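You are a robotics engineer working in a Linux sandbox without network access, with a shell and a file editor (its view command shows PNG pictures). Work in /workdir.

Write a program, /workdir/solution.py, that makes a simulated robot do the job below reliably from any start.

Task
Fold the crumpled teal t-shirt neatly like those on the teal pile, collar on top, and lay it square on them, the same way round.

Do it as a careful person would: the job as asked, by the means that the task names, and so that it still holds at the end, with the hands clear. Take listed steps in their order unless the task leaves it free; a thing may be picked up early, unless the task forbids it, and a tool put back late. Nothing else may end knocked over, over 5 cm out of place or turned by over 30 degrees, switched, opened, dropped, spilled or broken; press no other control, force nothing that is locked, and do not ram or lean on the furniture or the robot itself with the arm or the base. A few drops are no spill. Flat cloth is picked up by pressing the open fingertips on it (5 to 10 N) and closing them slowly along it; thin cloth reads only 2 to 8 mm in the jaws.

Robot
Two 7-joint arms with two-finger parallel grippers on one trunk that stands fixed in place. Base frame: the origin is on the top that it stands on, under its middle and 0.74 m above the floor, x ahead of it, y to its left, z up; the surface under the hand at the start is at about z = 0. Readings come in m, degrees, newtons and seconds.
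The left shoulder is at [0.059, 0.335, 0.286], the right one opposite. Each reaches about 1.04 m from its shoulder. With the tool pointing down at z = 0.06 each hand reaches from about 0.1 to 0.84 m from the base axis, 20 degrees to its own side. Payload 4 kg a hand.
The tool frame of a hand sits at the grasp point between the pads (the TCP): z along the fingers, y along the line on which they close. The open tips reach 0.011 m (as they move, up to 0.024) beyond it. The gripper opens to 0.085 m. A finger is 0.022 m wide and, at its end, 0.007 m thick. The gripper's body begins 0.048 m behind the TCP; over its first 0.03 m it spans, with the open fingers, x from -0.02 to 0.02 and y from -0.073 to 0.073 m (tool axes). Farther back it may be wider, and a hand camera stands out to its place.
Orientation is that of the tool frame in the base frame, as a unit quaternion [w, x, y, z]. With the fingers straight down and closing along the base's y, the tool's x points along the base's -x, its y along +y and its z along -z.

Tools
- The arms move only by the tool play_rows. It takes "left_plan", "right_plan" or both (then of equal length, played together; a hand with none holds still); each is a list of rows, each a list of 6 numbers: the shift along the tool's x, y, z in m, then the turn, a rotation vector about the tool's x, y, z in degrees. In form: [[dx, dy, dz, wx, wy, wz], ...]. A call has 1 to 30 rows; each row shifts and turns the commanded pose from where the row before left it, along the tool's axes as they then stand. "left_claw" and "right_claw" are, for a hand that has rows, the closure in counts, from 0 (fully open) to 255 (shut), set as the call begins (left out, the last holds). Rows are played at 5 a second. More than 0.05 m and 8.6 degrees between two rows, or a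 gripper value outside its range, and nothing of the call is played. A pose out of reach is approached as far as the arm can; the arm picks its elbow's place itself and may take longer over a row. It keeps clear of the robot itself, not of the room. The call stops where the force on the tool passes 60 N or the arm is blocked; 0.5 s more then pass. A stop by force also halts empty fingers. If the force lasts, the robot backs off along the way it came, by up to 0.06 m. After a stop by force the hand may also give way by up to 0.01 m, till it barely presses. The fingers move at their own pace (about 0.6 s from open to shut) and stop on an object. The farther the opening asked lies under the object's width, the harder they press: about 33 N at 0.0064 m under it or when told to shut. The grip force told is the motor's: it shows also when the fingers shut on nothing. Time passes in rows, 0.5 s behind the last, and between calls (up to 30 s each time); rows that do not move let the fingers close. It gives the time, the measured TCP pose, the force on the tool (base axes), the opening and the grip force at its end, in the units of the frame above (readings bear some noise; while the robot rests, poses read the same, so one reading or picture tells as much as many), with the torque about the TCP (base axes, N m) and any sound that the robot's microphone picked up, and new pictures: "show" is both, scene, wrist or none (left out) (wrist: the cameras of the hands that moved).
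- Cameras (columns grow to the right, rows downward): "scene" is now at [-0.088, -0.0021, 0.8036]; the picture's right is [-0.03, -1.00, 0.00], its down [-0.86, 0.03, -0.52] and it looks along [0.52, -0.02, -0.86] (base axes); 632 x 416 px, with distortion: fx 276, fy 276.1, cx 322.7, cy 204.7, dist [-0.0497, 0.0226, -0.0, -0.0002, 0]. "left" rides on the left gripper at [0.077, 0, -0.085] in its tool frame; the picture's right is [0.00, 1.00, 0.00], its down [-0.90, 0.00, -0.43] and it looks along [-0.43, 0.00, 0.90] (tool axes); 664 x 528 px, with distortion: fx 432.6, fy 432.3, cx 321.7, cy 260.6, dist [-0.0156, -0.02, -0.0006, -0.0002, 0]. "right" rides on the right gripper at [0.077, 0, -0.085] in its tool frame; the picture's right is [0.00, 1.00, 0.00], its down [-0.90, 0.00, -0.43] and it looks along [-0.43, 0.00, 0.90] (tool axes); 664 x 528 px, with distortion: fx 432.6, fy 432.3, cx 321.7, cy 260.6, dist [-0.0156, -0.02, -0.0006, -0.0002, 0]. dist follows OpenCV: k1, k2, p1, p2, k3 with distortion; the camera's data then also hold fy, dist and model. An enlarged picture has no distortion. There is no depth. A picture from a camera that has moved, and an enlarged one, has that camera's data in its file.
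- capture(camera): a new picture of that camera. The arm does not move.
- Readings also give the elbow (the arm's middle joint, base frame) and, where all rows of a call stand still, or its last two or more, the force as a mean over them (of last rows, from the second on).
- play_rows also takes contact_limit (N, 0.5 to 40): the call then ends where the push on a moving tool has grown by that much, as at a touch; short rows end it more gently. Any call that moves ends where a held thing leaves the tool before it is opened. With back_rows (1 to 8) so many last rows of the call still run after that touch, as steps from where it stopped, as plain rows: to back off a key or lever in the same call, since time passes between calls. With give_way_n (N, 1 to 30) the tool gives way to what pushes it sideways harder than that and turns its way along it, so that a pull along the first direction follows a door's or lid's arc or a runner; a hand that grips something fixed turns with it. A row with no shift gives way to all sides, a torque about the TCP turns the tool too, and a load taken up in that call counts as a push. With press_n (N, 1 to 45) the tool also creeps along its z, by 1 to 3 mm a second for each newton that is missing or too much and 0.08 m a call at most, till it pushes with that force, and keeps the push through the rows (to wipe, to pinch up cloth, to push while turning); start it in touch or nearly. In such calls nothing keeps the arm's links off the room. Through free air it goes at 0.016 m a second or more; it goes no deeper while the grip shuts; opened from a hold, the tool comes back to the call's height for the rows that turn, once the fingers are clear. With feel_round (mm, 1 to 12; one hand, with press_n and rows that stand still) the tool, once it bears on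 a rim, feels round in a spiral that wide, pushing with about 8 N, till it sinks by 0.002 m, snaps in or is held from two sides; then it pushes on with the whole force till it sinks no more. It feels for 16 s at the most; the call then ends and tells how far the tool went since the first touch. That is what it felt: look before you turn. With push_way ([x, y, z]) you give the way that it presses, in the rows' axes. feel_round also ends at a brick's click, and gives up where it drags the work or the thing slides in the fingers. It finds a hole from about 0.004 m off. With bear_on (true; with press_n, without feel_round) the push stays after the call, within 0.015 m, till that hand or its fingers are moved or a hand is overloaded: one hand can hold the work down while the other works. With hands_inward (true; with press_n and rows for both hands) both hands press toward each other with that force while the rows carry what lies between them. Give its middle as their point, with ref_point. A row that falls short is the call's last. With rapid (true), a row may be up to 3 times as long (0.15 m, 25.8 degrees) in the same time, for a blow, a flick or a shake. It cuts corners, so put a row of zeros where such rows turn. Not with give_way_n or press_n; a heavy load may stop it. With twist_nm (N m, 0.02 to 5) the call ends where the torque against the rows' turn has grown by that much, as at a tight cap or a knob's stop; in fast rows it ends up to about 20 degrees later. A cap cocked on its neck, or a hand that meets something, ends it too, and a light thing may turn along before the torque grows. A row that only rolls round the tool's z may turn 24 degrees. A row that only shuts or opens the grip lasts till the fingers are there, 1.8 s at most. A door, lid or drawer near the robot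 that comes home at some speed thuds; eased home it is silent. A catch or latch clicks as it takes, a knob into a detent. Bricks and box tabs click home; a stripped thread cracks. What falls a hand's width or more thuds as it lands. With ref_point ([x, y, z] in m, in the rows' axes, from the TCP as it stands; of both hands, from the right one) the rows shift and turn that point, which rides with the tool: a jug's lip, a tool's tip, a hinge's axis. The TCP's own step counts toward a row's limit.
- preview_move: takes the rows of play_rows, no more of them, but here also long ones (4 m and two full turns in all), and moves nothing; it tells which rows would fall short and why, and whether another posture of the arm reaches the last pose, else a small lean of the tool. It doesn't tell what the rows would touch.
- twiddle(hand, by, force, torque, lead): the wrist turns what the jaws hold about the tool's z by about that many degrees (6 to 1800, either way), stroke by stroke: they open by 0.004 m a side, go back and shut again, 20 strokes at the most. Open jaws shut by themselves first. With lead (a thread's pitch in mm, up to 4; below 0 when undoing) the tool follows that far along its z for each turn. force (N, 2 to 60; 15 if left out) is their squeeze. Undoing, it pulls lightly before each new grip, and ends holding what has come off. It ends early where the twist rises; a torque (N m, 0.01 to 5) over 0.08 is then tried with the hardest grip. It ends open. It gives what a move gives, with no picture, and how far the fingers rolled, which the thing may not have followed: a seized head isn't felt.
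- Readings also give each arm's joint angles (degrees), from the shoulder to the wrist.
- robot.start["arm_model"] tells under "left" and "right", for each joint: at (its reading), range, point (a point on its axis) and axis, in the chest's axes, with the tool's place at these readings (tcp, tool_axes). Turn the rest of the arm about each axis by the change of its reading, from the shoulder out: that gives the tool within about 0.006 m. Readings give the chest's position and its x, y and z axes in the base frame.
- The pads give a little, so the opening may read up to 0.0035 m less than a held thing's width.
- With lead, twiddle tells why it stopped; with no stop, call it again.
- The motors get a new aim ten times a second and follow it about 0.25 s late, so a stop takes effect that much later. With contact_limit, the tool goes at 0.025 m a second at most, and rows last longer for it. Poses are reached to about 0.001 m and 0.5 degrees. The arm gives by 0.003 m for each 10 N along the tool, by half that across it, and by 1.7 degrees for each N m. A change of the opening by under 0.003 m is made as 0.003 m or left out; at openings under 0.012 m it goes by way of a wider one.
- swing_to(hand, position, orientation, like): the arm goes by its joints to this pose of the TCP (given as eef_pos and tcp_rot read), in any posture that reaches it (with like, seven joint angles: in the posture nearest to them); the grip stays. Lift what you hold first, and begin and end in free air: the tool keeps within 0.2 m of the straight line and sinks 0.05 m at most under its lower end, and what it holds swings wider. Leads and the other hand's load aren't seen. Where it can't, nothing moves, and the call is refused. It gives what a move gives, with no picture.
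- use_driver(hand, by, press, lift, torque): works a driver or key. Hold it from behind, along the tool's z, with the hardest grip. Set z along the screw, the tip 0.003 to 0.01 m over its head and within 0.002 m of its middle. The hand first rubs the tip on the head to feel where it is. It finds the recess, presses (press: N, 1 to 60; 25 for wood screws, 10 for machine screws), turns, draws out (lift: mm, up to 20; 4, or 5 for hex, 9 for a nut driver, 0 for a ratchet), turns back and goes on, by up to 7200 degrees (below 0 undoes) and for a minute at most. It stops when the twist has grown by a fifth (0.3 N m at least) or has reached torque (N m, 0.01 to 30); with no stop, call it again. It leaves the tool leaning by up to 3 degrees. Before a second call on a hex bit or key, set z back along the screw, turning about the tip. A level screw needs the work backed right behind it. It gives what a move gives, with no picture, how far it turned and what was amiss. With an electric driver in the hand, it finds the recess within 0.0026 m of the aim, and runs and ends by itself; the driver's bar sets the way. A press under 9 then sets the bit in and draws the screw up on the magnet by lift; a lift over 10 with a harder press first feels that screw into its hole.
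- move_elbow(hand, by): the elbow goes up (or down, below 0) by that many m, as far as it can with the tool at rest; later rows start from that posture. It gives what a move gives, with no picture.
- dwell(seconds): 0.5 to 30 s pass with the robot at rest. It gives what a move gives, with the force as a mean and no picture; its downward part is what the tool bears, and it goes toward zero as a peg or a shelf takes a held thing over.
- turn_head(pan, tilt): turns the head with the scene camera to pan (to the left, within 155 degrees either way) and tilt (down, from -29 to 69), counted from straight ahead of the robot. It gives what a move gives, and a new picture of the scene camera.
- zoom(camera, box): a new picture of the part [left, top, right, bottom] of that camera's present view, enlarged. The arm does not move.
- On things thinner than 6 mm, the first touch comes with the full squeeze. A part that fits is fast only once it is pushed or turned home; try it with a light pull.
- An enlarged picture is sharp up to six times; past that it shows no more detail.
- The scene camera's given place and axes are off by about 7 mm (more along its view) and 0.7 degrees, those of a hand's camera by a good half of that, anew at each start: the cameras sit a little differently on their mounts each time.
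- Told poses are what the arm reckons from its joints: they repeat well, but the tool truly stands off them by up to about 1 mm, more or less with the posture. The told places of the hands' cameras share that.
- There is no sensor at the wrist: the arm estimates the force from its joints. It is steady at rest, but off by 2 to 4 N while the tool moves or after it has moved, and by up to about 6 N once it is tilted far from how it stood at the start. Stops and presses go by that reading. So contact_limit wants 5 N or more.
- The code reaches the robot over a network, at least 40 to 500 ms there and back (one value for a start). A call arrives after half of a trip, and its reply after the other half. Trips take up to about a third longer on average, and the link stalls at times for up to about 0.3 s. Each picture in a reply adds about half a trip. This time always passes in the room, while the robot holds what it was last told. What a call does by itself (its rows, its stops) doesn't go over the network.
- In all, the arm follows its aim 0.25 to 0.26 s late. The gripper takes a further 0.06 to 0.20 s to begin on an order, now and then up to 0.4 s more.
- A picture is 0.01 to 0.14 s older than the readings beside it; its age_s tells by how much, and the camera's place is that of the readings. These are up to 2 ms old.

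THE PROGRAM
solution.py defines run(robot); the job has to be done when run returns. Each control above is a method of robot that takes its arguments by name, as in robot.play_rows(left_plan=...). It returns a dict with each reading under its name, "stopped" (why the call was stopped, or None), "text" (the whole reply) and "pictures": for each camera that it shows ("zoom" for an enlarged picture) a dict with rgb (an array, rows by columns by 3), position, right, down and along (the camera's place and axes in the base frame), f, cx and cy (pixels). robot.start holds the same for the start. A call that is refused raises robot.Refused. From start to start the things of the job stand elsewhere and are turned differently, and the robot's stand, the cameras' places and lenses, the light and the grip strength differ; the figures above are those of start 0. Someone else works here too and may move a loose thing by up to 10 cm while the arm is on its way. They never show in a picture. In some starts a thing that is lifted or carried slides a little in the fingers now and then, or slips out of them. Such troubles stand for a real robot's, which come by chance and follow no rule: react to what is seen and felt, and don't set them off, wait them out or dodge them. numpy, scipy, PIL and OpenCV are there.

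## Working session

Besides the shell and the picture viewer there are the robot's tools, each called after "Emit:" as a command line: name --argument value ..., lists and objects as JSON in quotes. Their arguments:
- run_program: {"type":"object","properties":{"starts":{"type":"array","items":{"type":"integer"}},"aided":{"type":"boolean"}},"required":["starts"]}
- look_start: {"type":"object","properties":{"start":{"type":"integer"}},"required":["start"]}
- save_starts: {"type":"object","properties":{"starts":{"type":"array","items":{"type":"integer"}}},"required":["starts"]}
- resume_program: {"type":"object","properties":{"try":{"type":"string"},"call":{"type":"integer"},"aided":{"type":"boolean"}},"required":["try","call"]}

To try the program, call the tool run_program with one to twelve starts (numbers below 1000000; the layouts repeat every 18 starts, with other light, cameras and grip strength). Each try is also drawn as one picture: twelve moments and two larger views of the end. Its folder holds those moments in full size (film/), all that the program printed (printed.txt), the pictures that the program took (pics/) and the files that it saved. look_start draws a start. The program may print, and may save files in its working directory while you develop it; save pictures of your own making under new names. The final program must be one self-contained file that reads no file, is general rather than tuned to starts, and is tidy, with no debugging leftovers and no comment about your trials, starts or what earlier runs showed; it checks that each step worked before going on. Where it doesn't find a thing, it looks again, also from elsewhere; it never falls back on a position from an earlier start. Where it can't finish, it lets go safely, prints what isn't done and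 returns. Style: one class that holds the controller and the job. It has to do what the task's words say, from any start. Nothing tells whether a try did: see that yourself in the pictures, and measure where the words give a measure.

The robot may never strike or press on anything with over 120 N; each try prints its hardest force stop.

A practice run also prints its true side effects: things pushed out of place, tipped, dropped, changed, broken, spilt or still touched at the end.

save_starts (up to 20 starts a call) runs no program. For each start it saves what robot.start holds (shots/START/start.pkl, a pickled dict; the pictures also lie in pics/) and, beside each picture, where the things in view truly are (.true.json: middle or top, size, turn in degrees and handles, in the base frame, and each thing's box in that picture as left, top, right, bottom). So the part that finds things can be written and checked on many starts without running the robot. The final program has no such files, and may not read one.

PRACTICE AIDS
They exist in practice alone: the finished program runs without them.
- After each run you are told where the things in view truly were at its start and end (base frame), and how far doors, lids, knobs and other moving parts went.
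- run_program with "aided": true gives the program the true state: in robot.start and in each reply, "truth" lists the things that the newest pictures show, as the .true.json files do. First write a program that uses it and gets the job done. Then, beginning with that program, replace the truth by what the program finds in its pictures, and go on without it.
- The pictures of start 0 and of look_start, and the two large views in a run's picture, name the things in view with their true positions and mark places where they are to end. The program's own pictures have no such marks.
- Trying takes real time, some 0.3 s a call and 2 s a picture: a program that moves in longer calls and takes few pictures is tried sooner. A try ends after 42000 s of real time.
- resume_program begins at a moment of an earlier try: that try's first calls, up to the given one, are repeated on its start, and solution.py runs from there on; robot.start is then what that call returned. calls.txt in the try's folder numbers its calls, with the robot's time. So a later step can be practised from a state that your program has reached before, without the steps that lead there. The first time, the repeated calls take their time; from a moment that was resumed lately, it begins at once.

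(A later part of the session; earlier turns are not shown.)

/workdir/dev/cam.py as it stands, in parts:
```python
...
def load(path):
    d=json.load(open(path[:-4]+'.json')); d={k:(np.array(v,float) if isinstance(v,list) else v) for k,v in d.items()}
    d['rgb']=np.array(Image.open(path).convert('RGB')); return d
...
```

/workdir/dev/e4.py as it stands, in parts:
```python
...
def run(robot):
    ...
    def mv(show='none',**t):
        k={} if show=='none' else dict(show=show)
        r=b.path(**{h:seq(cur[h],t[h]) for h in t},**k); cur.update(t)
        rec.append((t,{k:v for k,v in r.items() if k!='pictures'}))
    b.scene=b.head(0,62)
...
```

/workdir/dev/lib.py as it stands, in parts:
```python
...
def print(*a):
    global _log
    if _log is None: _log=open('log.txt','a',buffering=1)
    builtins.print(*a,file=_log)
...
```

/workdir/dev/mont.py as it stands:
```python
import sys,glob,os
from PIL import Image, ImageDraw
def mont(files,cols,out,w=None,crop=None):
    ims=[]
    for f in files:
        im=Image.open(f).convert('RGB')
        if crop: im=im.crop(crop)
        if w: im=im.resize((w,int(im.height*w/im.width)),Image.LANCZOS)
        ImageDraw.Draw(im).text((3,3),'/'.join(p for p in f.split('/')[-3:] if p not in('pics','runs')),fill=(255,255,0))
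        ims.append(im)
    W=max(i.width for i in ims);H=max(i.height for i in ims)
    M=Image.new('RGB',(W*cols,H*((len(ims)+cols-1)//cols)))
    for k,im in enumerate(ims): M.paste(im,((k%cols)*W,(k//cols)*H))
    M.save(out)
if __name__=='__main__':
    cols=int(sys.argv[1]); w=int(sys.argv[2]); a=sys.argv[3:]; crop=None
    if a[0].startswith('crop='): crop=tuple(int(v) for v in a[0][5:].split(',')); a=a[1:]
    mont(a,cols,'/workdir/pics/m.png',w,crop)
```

View /workdir/pics/m.png

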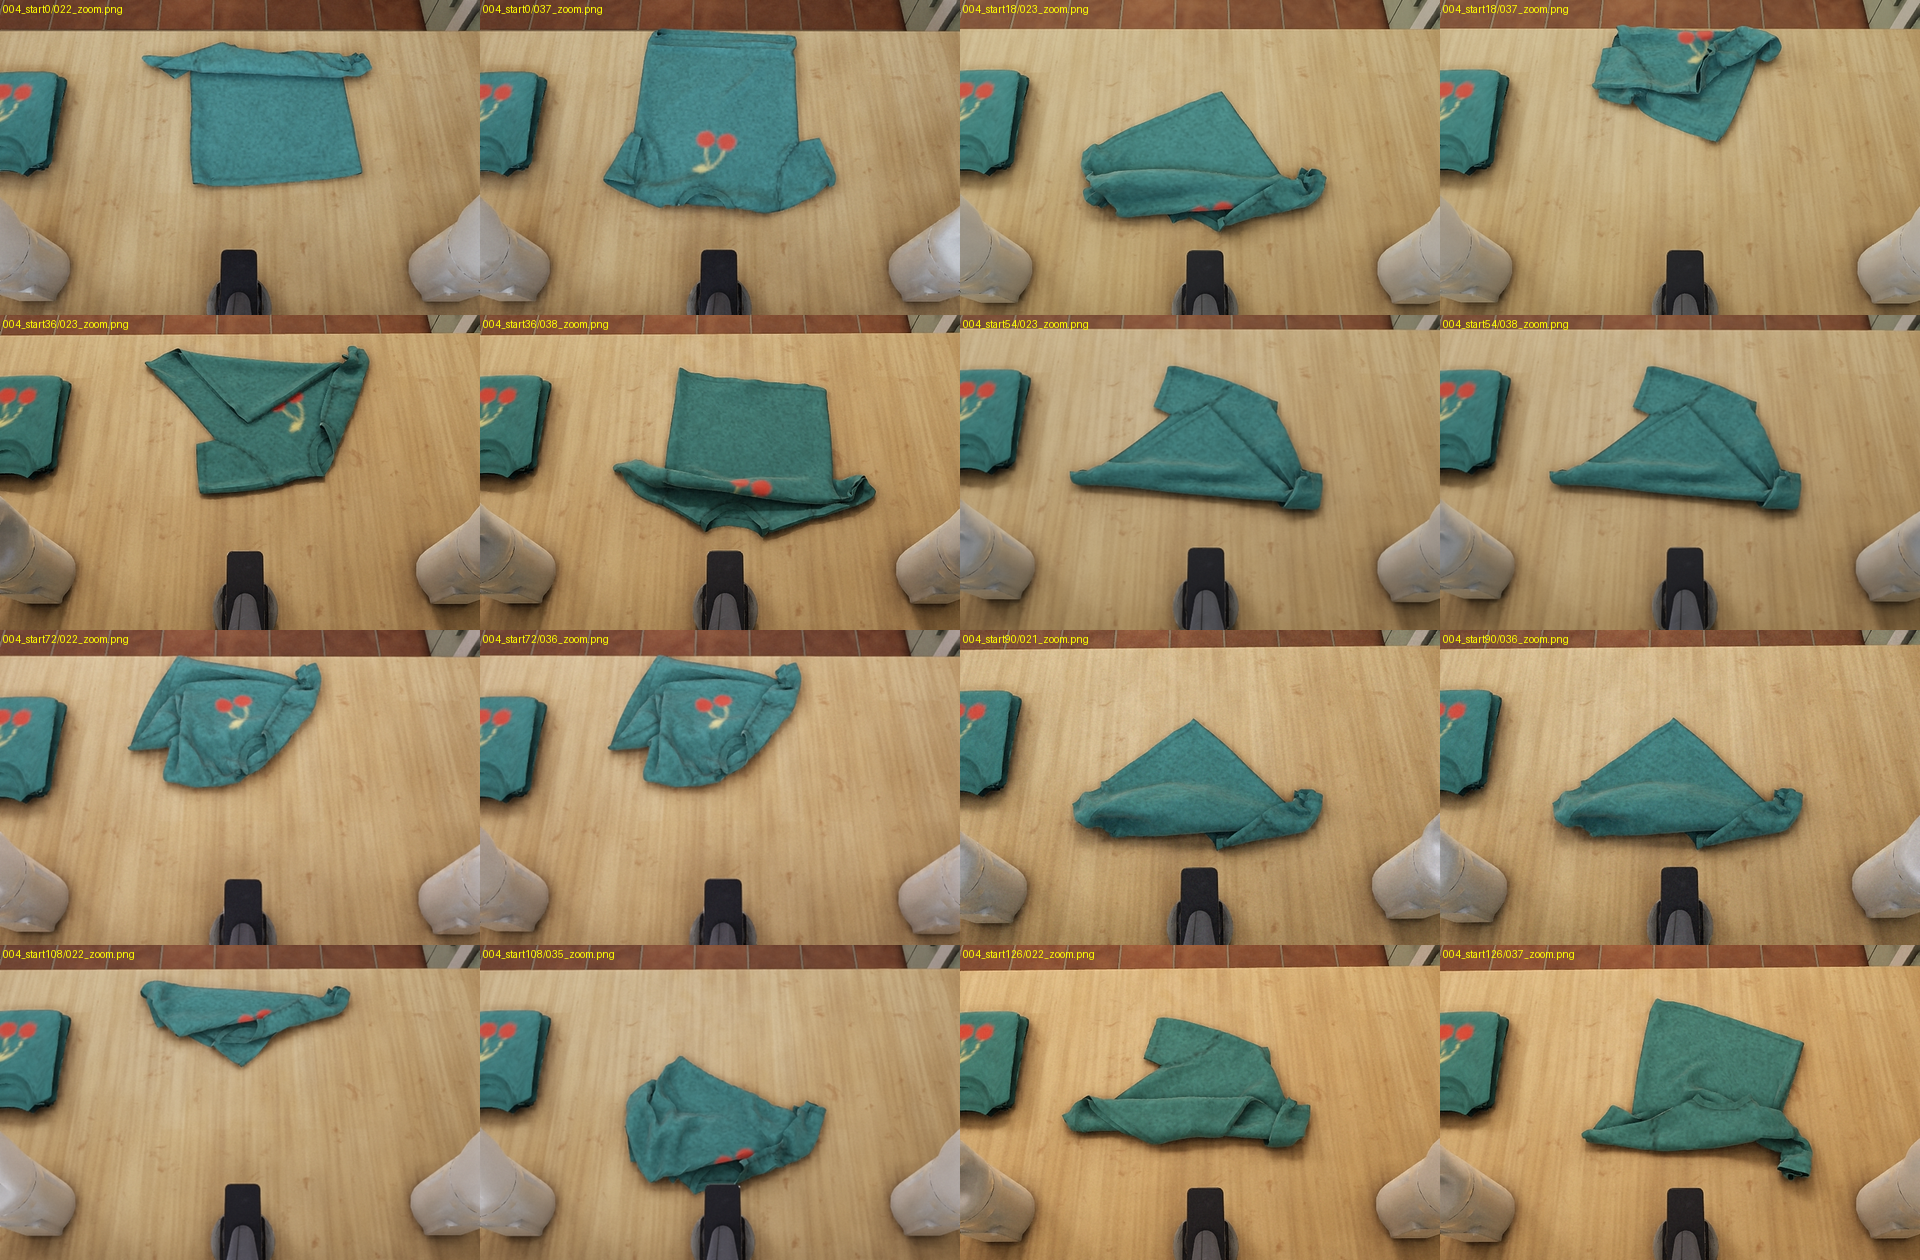

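View /workdir/start0/pics/000_scene.png

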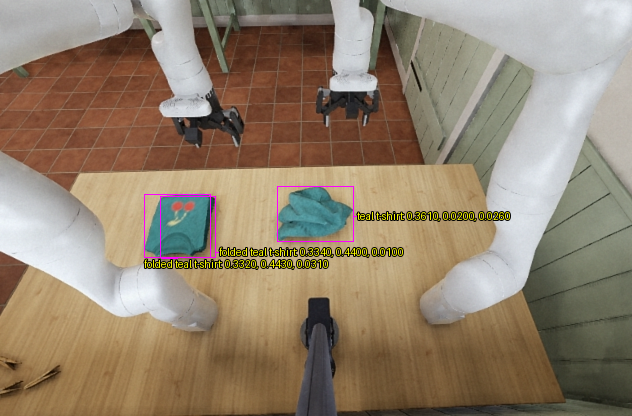

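```bash
cd /workdir; python3 - <<'E'
import json,glob
for s in range(18):
    f=sorted(glob.glob(f'shots/{s}/pics/*scene.true.json'))[0]
    d=json.load(open(f))
    L=d if isinstance(d,list) else d.get('things',d)
    if s==0: print(L)
    o=[]
    for t in L:
        o.append((t['name'][:8],t.get('centre'),t.get('yaw',t.get('turn'))))
    print(s,o)
E
python3 dev/mont.py 6 320 shots/{0..17}/pics/000_scene.png
```

```text
[{'name': 'teal t-shirt', 'centre': [0.361, 0.02, 0.026], 'corners': [[0.433, 0.09, 0.031], [0.275, 0.123, 0.007], [0.313, -0.084, 0.008], [0.467, -0.03, 0.005]], 'top_z': 0.073, 'own_corners': [[0.344, 0.029, 0.001], [0.37, -0.033, 0.001], [0.387, -0.071, 0.005], [0.305, 0.101, 0.001]], 'lies_open': 0.23, 'neck': [0.346, -0.094, 0.001], 'box': [277, 186, 353, 241]}, {'name': 'folded teal t-shirt', 'centre': [0.332, 0.443, 0.031], 'size': [0.189, 0.229, 0.021], 'yaw': 91.0, 'tilt': 0, 'foot_top_z': [0.021, 0.042], 'box': [144, 194, 210, 257]}, {'name': 'folded teal t-shirt', 'centre': [0.334, 0.44, 0.01], 'size': [0.189, 0.229, 0.021], 'yaw': 89.0, 'tilt': 0, 'foot_top_z': [-0.002, 0.022], 'box': [160, 196, 215, 257]}]
0 [('teal t-s', [0.361, 0.02, 0.026], None), ('folded t', [0.332, 0.443, 0.031], 91.0), ('folded t', [0.334, 0.44, 0.01], 89.0)]
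1 [('teal t-s', [0.345, -0.022, 0.026], None), ('folded t', [0.332, 0.343, 0.031], 91.0), ('folded t', [0.334, 0.34, 0.01], 89.0)]
2 [('teal t-s', [0.241, 0.077, 0.026], None), ('folded t', [0.232, 0.543, 0.031], 91.0), ('folded t', [0.234, 0.54, 0.01], 89.0)]
3 [('teal t-s', [0.266, -0.137, 0.026], None)]
4 [('teal t-s', [0.225, -0.24, 0.026], None), ('folded t', [0.168, -0.643, 0.031], -89.0)]
5 [('teal t-s', [0.341, -0.166, 0.026], None)]
6 [('teal t-s', [0.295, 0.105, 0.026], None), ('folded t', [0.282, 0.543, 0.031], 91.0), ('folded t', [0.284, 0.54, 0.01], 89.0)]
7 [('teal t-s', [0.246, 0.003, 0.026], None), ('folded t', [0.282, 0.393, 0.031], 91.0), ('folded t', [0.284, 0.39, 0.01], 89.0)]
8 [('teal t-s', [0.29, -0.053, 0.026], None), ('folded t', [0.282, 0.393, 0.031], 91.0), ('folded t', [0.284, 0.39, 0.01], 89.0)]
9 [('teal t-s', [0.305, -0.02, 0.026], None), ('folded t', [0.332, 0.343, 0.031], 91.0), ('folded t', [0.334, 0.34, 0.01], 89.0)]
10 [('teal t-s', [0.236, 0.018, 0.026], None), ('folded t', [0.282, 0.393, 0.031], 91.0), ('folded t', [0.284, 0.39, 0.01], 89.0)]
11 [('teal t-s', [0.383, 0.029, 0.026], None), ('folded t', [0.332, 0.443, 0.031], 91.0), ('folded t', [0.334, 0.44, 0.01], 89.0)]
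12 [('teal t-s', [0.22, 0.022, 0.026], None), ('folded t', [0.282, 0.443, 0.031], 91.0), ('folded t', [0.284, 0.44, 0.01], 89.0)]
13 [('teal t-s', [0.182, 0.077, 0.026], None), ('folded t', [0.548, 0.361, 0.031], 46.0), ('folded t', [0.547, 0.358, 0.01], 44.0)]
14 [('teal t-s', [0.296, -0.034, 0.026], None), ('folded t', [0.282, 0.393, 0.031], 91.0), ('folded t', [0.284, 0.39, 0.01], 89.0)]
15 [('teal t-s', [0.306, -0.278, 0.026], None), ('folded t', [0.332, 0.143, 0.031], 91.0), ('folded t', [0.334, 0.14, 0.01], 89.0)]
16 [('teal t-s', [0.305, -0.042, 0.026], None), ('folded t', [0.282, 0.393, 0.031], 91.0), ('folded t', [0.284, 0.39, 0.01], 89.0)]
17 [('teal t-s', [0.154, -0.154, 0.026], None), ('clothes ', [0.585, -0.8, 0.005], -58.0), ('folded t', [0.168, -0.543, 0.031], -89.0), ('folded t', [0.166, -0.54, 0.01], -91.0), ('clothes ', [0.605, -0.88, 0.005], -76.0), ('clothes ', [0.545, -0.91, 0.005], -110.0)]
```

View /workdir/pics/m.png

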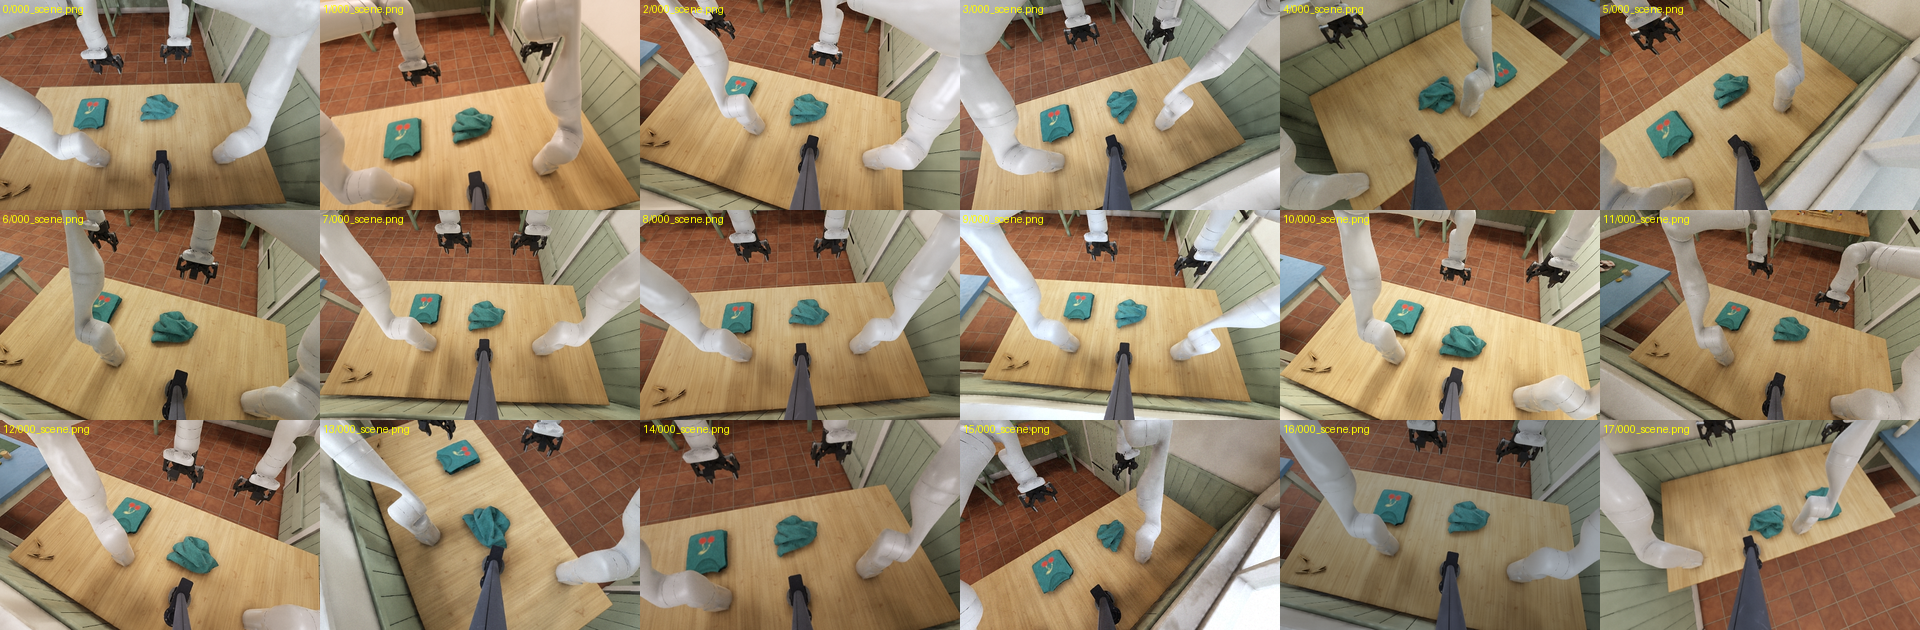

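```bash
cd /workdir; ls runs/005_start0/pics/*.png runs/005_start13/pics/*.png | tr '\n' ' '; cat runs/005_start0/pics/002_left.json; echo; cat runs/005_start0/pics/005_zoom.json; echo; python3 - <<'E'
import pickle
d=pickle.load(open('/workdir/shots/0/start.pkl','rb'))
for k,v in d.items():
    if k=='pictures':
        for c,p in v.items(): print(c,{a:(b if a!='rgb' else b.shape) for a,b in p.items()})
    else: print(k,repr(v)[:1500])
E
```

```text
runs/005_start0/pics/000_left.png runs/005_start0/pics/000_right.png runs/005_start0/pics/000_scene.png runs/005_start0/pics/001_scene.png runs/005_start0/pics/002_left.png runs/005_start0/pics/002_right.png runs/005_start0/pics/003_left.png runs/005_start0/pics/003_right.png runs/005_start0/pics/005_left.png runs/005_start0/pics/005_right.png runs/005_start0/pics/005_scene.png runs/005_start0/pics/006_zoom.png runs/005_start0/pics/007_zoom.png runs/005_start0/pics/008_zoom.png runs/005_start0/pics/009_left.png runs/005_start0/pics/009_right.png runs/005_start0/pics/009_scene.png runs/005_start0/pics/010_left.png runs/005_start0/pics/010_right.png runs/005_start0/pics/010_scene.png runs/005_start0/pics/012_scene.png runs/005_start0/pics/013_scene.png runs/005_start0/pics/014_scene.png runs/005_start0/pics/015_scene.png runs/005_start0/pics/016_scene.png runs/005_start0/pics/018_scene.png runs/005_start0/pics/019_scene.png runs/005_start0/pics/020_scene.png runs/005_start13/pics/000_left.png runs/005_start13/pics/000_right.png runs/005_start13/pics/000_scene.png runs/005_start13/pics/001_scene.png runs/005_start13/pics/002_left.png runs/005_start13/pics/002_right.png runs/005_start13/pics/003_left.png runs/005_start13/pics/003_right.png runs/005_start13/pics/005_left.png runs/005_start13/pics/005_right.png runs/005_start13/pics/005_scene.png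 runs/005_start13/pics/006_zoom.png runs/005_start13/pics/007_zoom.png runs/005_start13/pics/008_zoom.png runs/005_start13/pics/009_scene.png runs/005_start13/pics/010_scene.png runs/005_start13/pics/011_scene.png {"position": [0.4587, 0.1543, 0.4441], "right": [-0.8661, -0.4999, 0.0003], "down": [-0.4518, 0.7832, 0.4272], "along": [-0.2138, 0.3699, -0.9042], "f": 432.6, "cx": 321.7, "cy": 260.6, "fy": 432.3, "dist": [-0.0156, -0.02, -0.0006, -0.0002, 0], "model": "radial", "age_s": 0.119}

stopped None
text 't: 0.0\nleft_eef_pos: [0.3956, 0.2349, 0.3258]\nleft_tcp_rot: [0.001, 0.0, 1.0, 0.001]\nleft_wrist_force: [0.0, 0.0, 0.0]\nleft_wrist_torque: [0.0, 0.0, 0.0]\nleft_opening: 0.0852\nleft_grasp_force: 0.1\nleft_joint angles: [-14.8, 7.9, -34.9, 96.1, 4.7, 77.4, 159.1]\nleft_elbow: [0.111, 0.35, 0.7028]\nright_eef_pos: [0.4529, -0.0781, 0.3292]\nright_tcp_rot: [0.0, 0.0, 1.0, 0.0]\nright_wrist_force: [0.0, 0.0, 0.0]\nright_wrist_torque: [0.0, 0.0, 0.0]\nright_opening: 0.0852\nright_grasp_force: 0.1\nright_joint angles: [19.8, 23.0, -19.8, 74.9, 7.6, 83.4, 141.0]\nright_elbow: [0.2142, -0.2799, 0.6741]\nchest position: [-0.0, 0.0001, 0.2858]\nchest axes: [[1.0, 0.0, 0.0], [0.0, 1.0, 0.0], [0.0, 0.0, 1.0]]\nhead pan, tilt: [-1.7, 59.0]'
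t 0.0
left_eef_pos [0.3956, 0.2349, 0.3258]
left_tcp_rot [0.001, 0.0, 1.0, 0.001]
left_wrist_force [0.0, 0.0, 0.0]
left_wrist_torque [0.0, 0.0, 0.0]
left_opening 0.0852
left_grasp_force 0.1
left_joint angles [-14.8, 7.9, -34.9, 96.1, 4.7, 77.4, 159.1]
left_elbow [0.111, 0.35, 0.7028]
right_eef_pos [0.4529, -0.0781, 0.3292]
right_tcp_rot [0.0, 0.0, 1.0, 0.0]
right_wrist_force [0.0, 0.0, 0.0]
right_wrist_torque [0.0, 0.0, 0.0]
right_opening 0.0852
right_grasp_force 0.1
right_joint angles [19.8, 23.0, -19.8, 74.9, 7.6, 83.4, 141.0]
right_elbow [0.2142, -0.2799, 0.6741]
chest position [-0.0, 0.0001, 0.2858]
chest axes [[1.0, 0.0, 0.0], [0.0, 1.0, 0.0], [0.0, 0.0, 1.0]]
head pan, tilt [-1.7, 59.0]
scene {'position': array([-0.088 , -0.0021,  0.8036]), 'right': array([-0.03  , -0.9996,  0.    ]), 'down': array([-0.8567,  0.0257, -0.5153]), 'along': array([ 0.515 , -0.0155, -0.857 ]), 'f': 276.0, 'cx': 322.7, 'cy': 204.7, 'fy': 276.1, 'dist': array([-0.0497,  0.0226, -0.    , -0.0002,  0.    ]), 'model': 'radial', 'age_s': 0.114, 'rgb': (416, 632, 3)}
right {'position': array([ 0.3765, -0.0784,  0.4134]), 'right': array([-0.0013,  1.    ,  0.    ]), 'down': array([0.9022, 0.0011, 0.4314]), 'along': array([ 4.314e-01,  6.000e-04, -9.022e-01]), 'f': 432.6, 'cx': 321.7, 'cy': 260.6, 'fy': 432.3, 'dist': array([-0.0156, -0.02  , -0.0006, -0.0002,  0.    ]), 'model': 'radial', 'age_s': 0.099, 'rgb': (528, 664, 3)}
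left {'position': array([0.3189, 0.2354, 0.4105]), 'right': array([-7.e-04,  1.e+00,  9.e-04]), 'down': array([9.018e-01, 2.000e-04, 4.323e-01]), 'along': array([ 0.4323,  0.0012, -0.9018]), 'f': 432.6, 'cx': 321.7, 'cy': 260.6, 'fy': 432.3, 'dist': array([-0.0156, -0.02  , -0.0006, -0.0002,  0.    ]), 'model': 'radial', 'age_s': 0.116, 'rgb': (528, 664, 3)}
arm_model {'left': {'at': [-14.77, 7.9, -34.89, 96.07, 4.7, 77.44, 159.11], 'range': [[-175.0, 175.0], [-126.0, 126.0], [-175.0, 175.0], [2.0, 145.0], [-175.0, 175.0], [-117.0, 117.0], [-175.0, 175.0]], 'point': [[0.06, 0.33, -0.1283], [0.0586, 0.3352, 0.0], [0.085, 0.3487, 0.2084], [0.1108, 0.3501, 0.4173], [0.2987, 0.2717, 0.3726], [0.3953, 0.2347, 0.3496], [0.3954, 0.2347, 0.1822]], 'axis': [[0.0, 0.0, -1.0], [-0.255, 0.9669, 0.0], [0.1329, 0.0351, 0.9905], [0.3387, 0.9376, -0.0786], [0.9122, -0.3477, -0.2169], [0.3565, 0.9343, 0.0014], [0.001, 0.0011, -1.0]], 'slides': [False, False, False, False, False, False, False], 'tcp': [0.3956, 0.2349, 0.0401], 'tool_axes': [[-1.0, -0.0001, -0.001], [-0.0001, 1.0, 0.0011], [0.001, 0.0011, -1.0]]}, 'right': {'at': [19.84, 22.96, -19.79, 74.93, 7.62, 83.37, 140.99], 'range': [[-175.0, 175.0], [-126.0, 126.0], [-175.0, 175.0], [2.0, 145.0], [-175.0, 175.0], [-117.0, 117.0], [-175.0, 175.0]], 'point': [[0.06, -0.33, -0.1283], [0.0618, -0.3351, 0.0], [0.1412, -0.3132, 0.1938], [0.2144, -0.2804, 0.3883], [0.3713, -0.145, 0.3652], [0.4529, -0.0785, 0.353], [0.4529, -0.0783, 0.1856]], 'axis': [[0.0, 0.0, 1.0], [-0.3395, 0.9406, 0.0], [-0.3668, -0.1324, -0.9208], [-0.6126, 0.7793, 0.132], [-0.7714, -0.6259, 0.1149], [-0.63, 0.7766, 0.0002], [-0.0003, -0.0005, 1.0]], 'slides': [False, False, False, False, False, False, False], 'tcp': [0.4529, -0.0782, 0.0435], 'tool_axes': [[-1.0, -0.0008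, -0.0003], [-0.0008, 1.0, 0.0005], [0.0003, 0.0005, -1.0]]}}cat: runs/005_start0/pics/005_zoom.json: No such file or directory
```

```bash
cd /workdir/runs; python3 ../dev/mont.py 5 380 005_start{0,13,4}/pics/00{1_scene,2_left,2_right,3_left,3_right,4_left,4_right,5_zoom,6_zoom,7_zoom}.png
```

```text
Traceback (most recent call last):
  File "/workdir/runs/../dev/mont.py", line 18, in <module>
    mont(a,cols,'/workdir/pics/m.png',w,crop)
    ~~~~^^^^^^^^^^^^^^^^^^^^^^^^^^^^^^^^^^^^^
  File "/workdir/runs/../dev/mont.py", line 6, in mont
    im=Image.open(f).convert('RGB')
       ~~~~~~~~~~^^^
FileNotFoundError: [Errno 2] No such file or directory: '005_start0/pics/004_left.png'
```

View /workdir/pics/m.png

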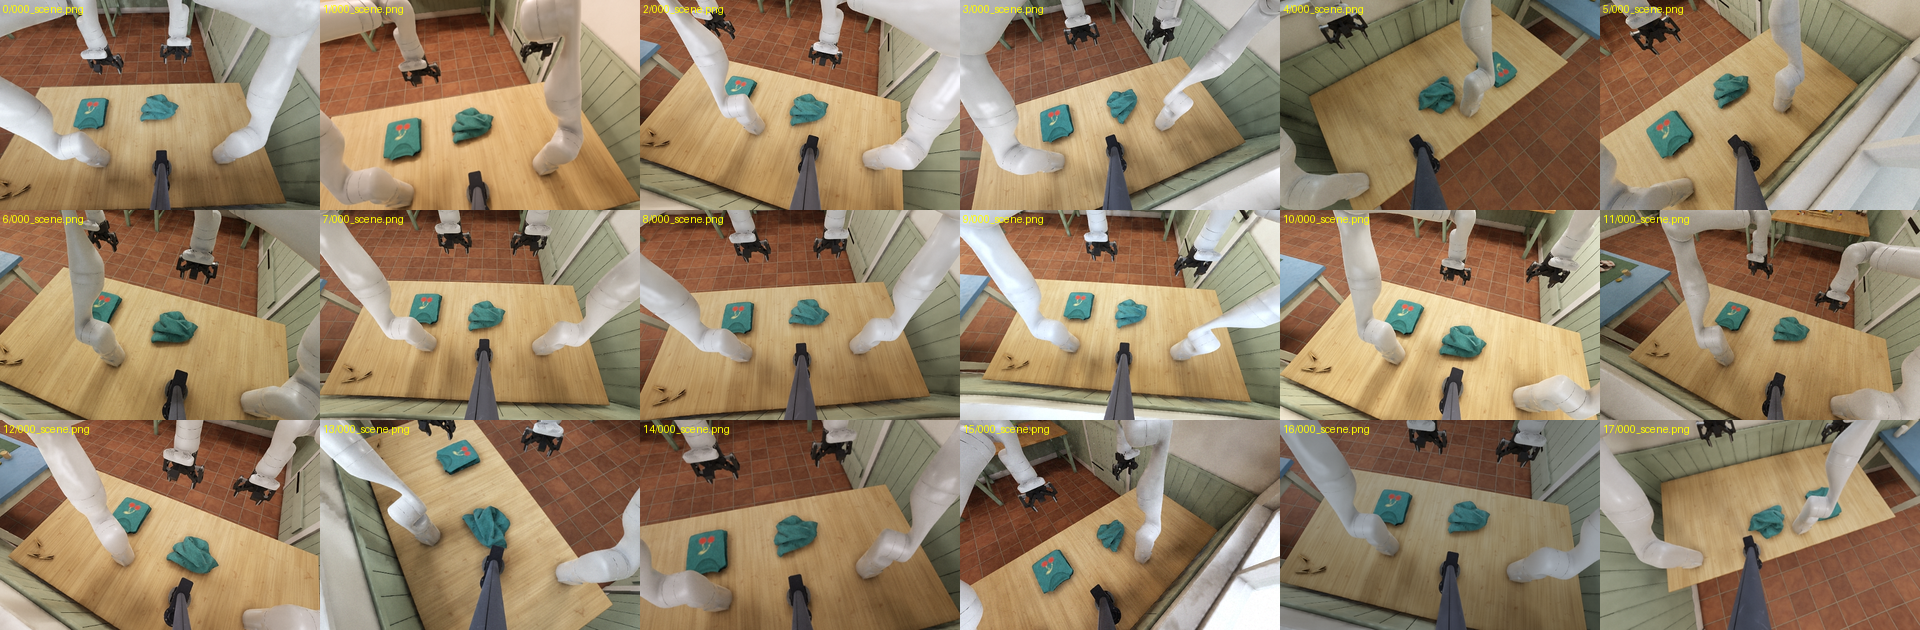

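```bash
cd /workdir/runs; python3 ../dev/mont.py 5 380 005_start{0,13,4}/pics/00{1_scene,2_left,2_right,3_left,3_right,5_left,5_right,6_zoom,7_zoom,8_zoom}.png; cat 005_start0/pics/006_zoom.json
```

```text
{"position": [-0.0916, -0.0, 0.8], "right": [-0.0012, -1.0, 0.0], "down": [-0.882, 0.0011, -0.4713], "along": [0.4713, -0.0006, -0.882], "f": 612.4, "cx": 317.4, "cy": 159.0, "age_s": 0.096}
```

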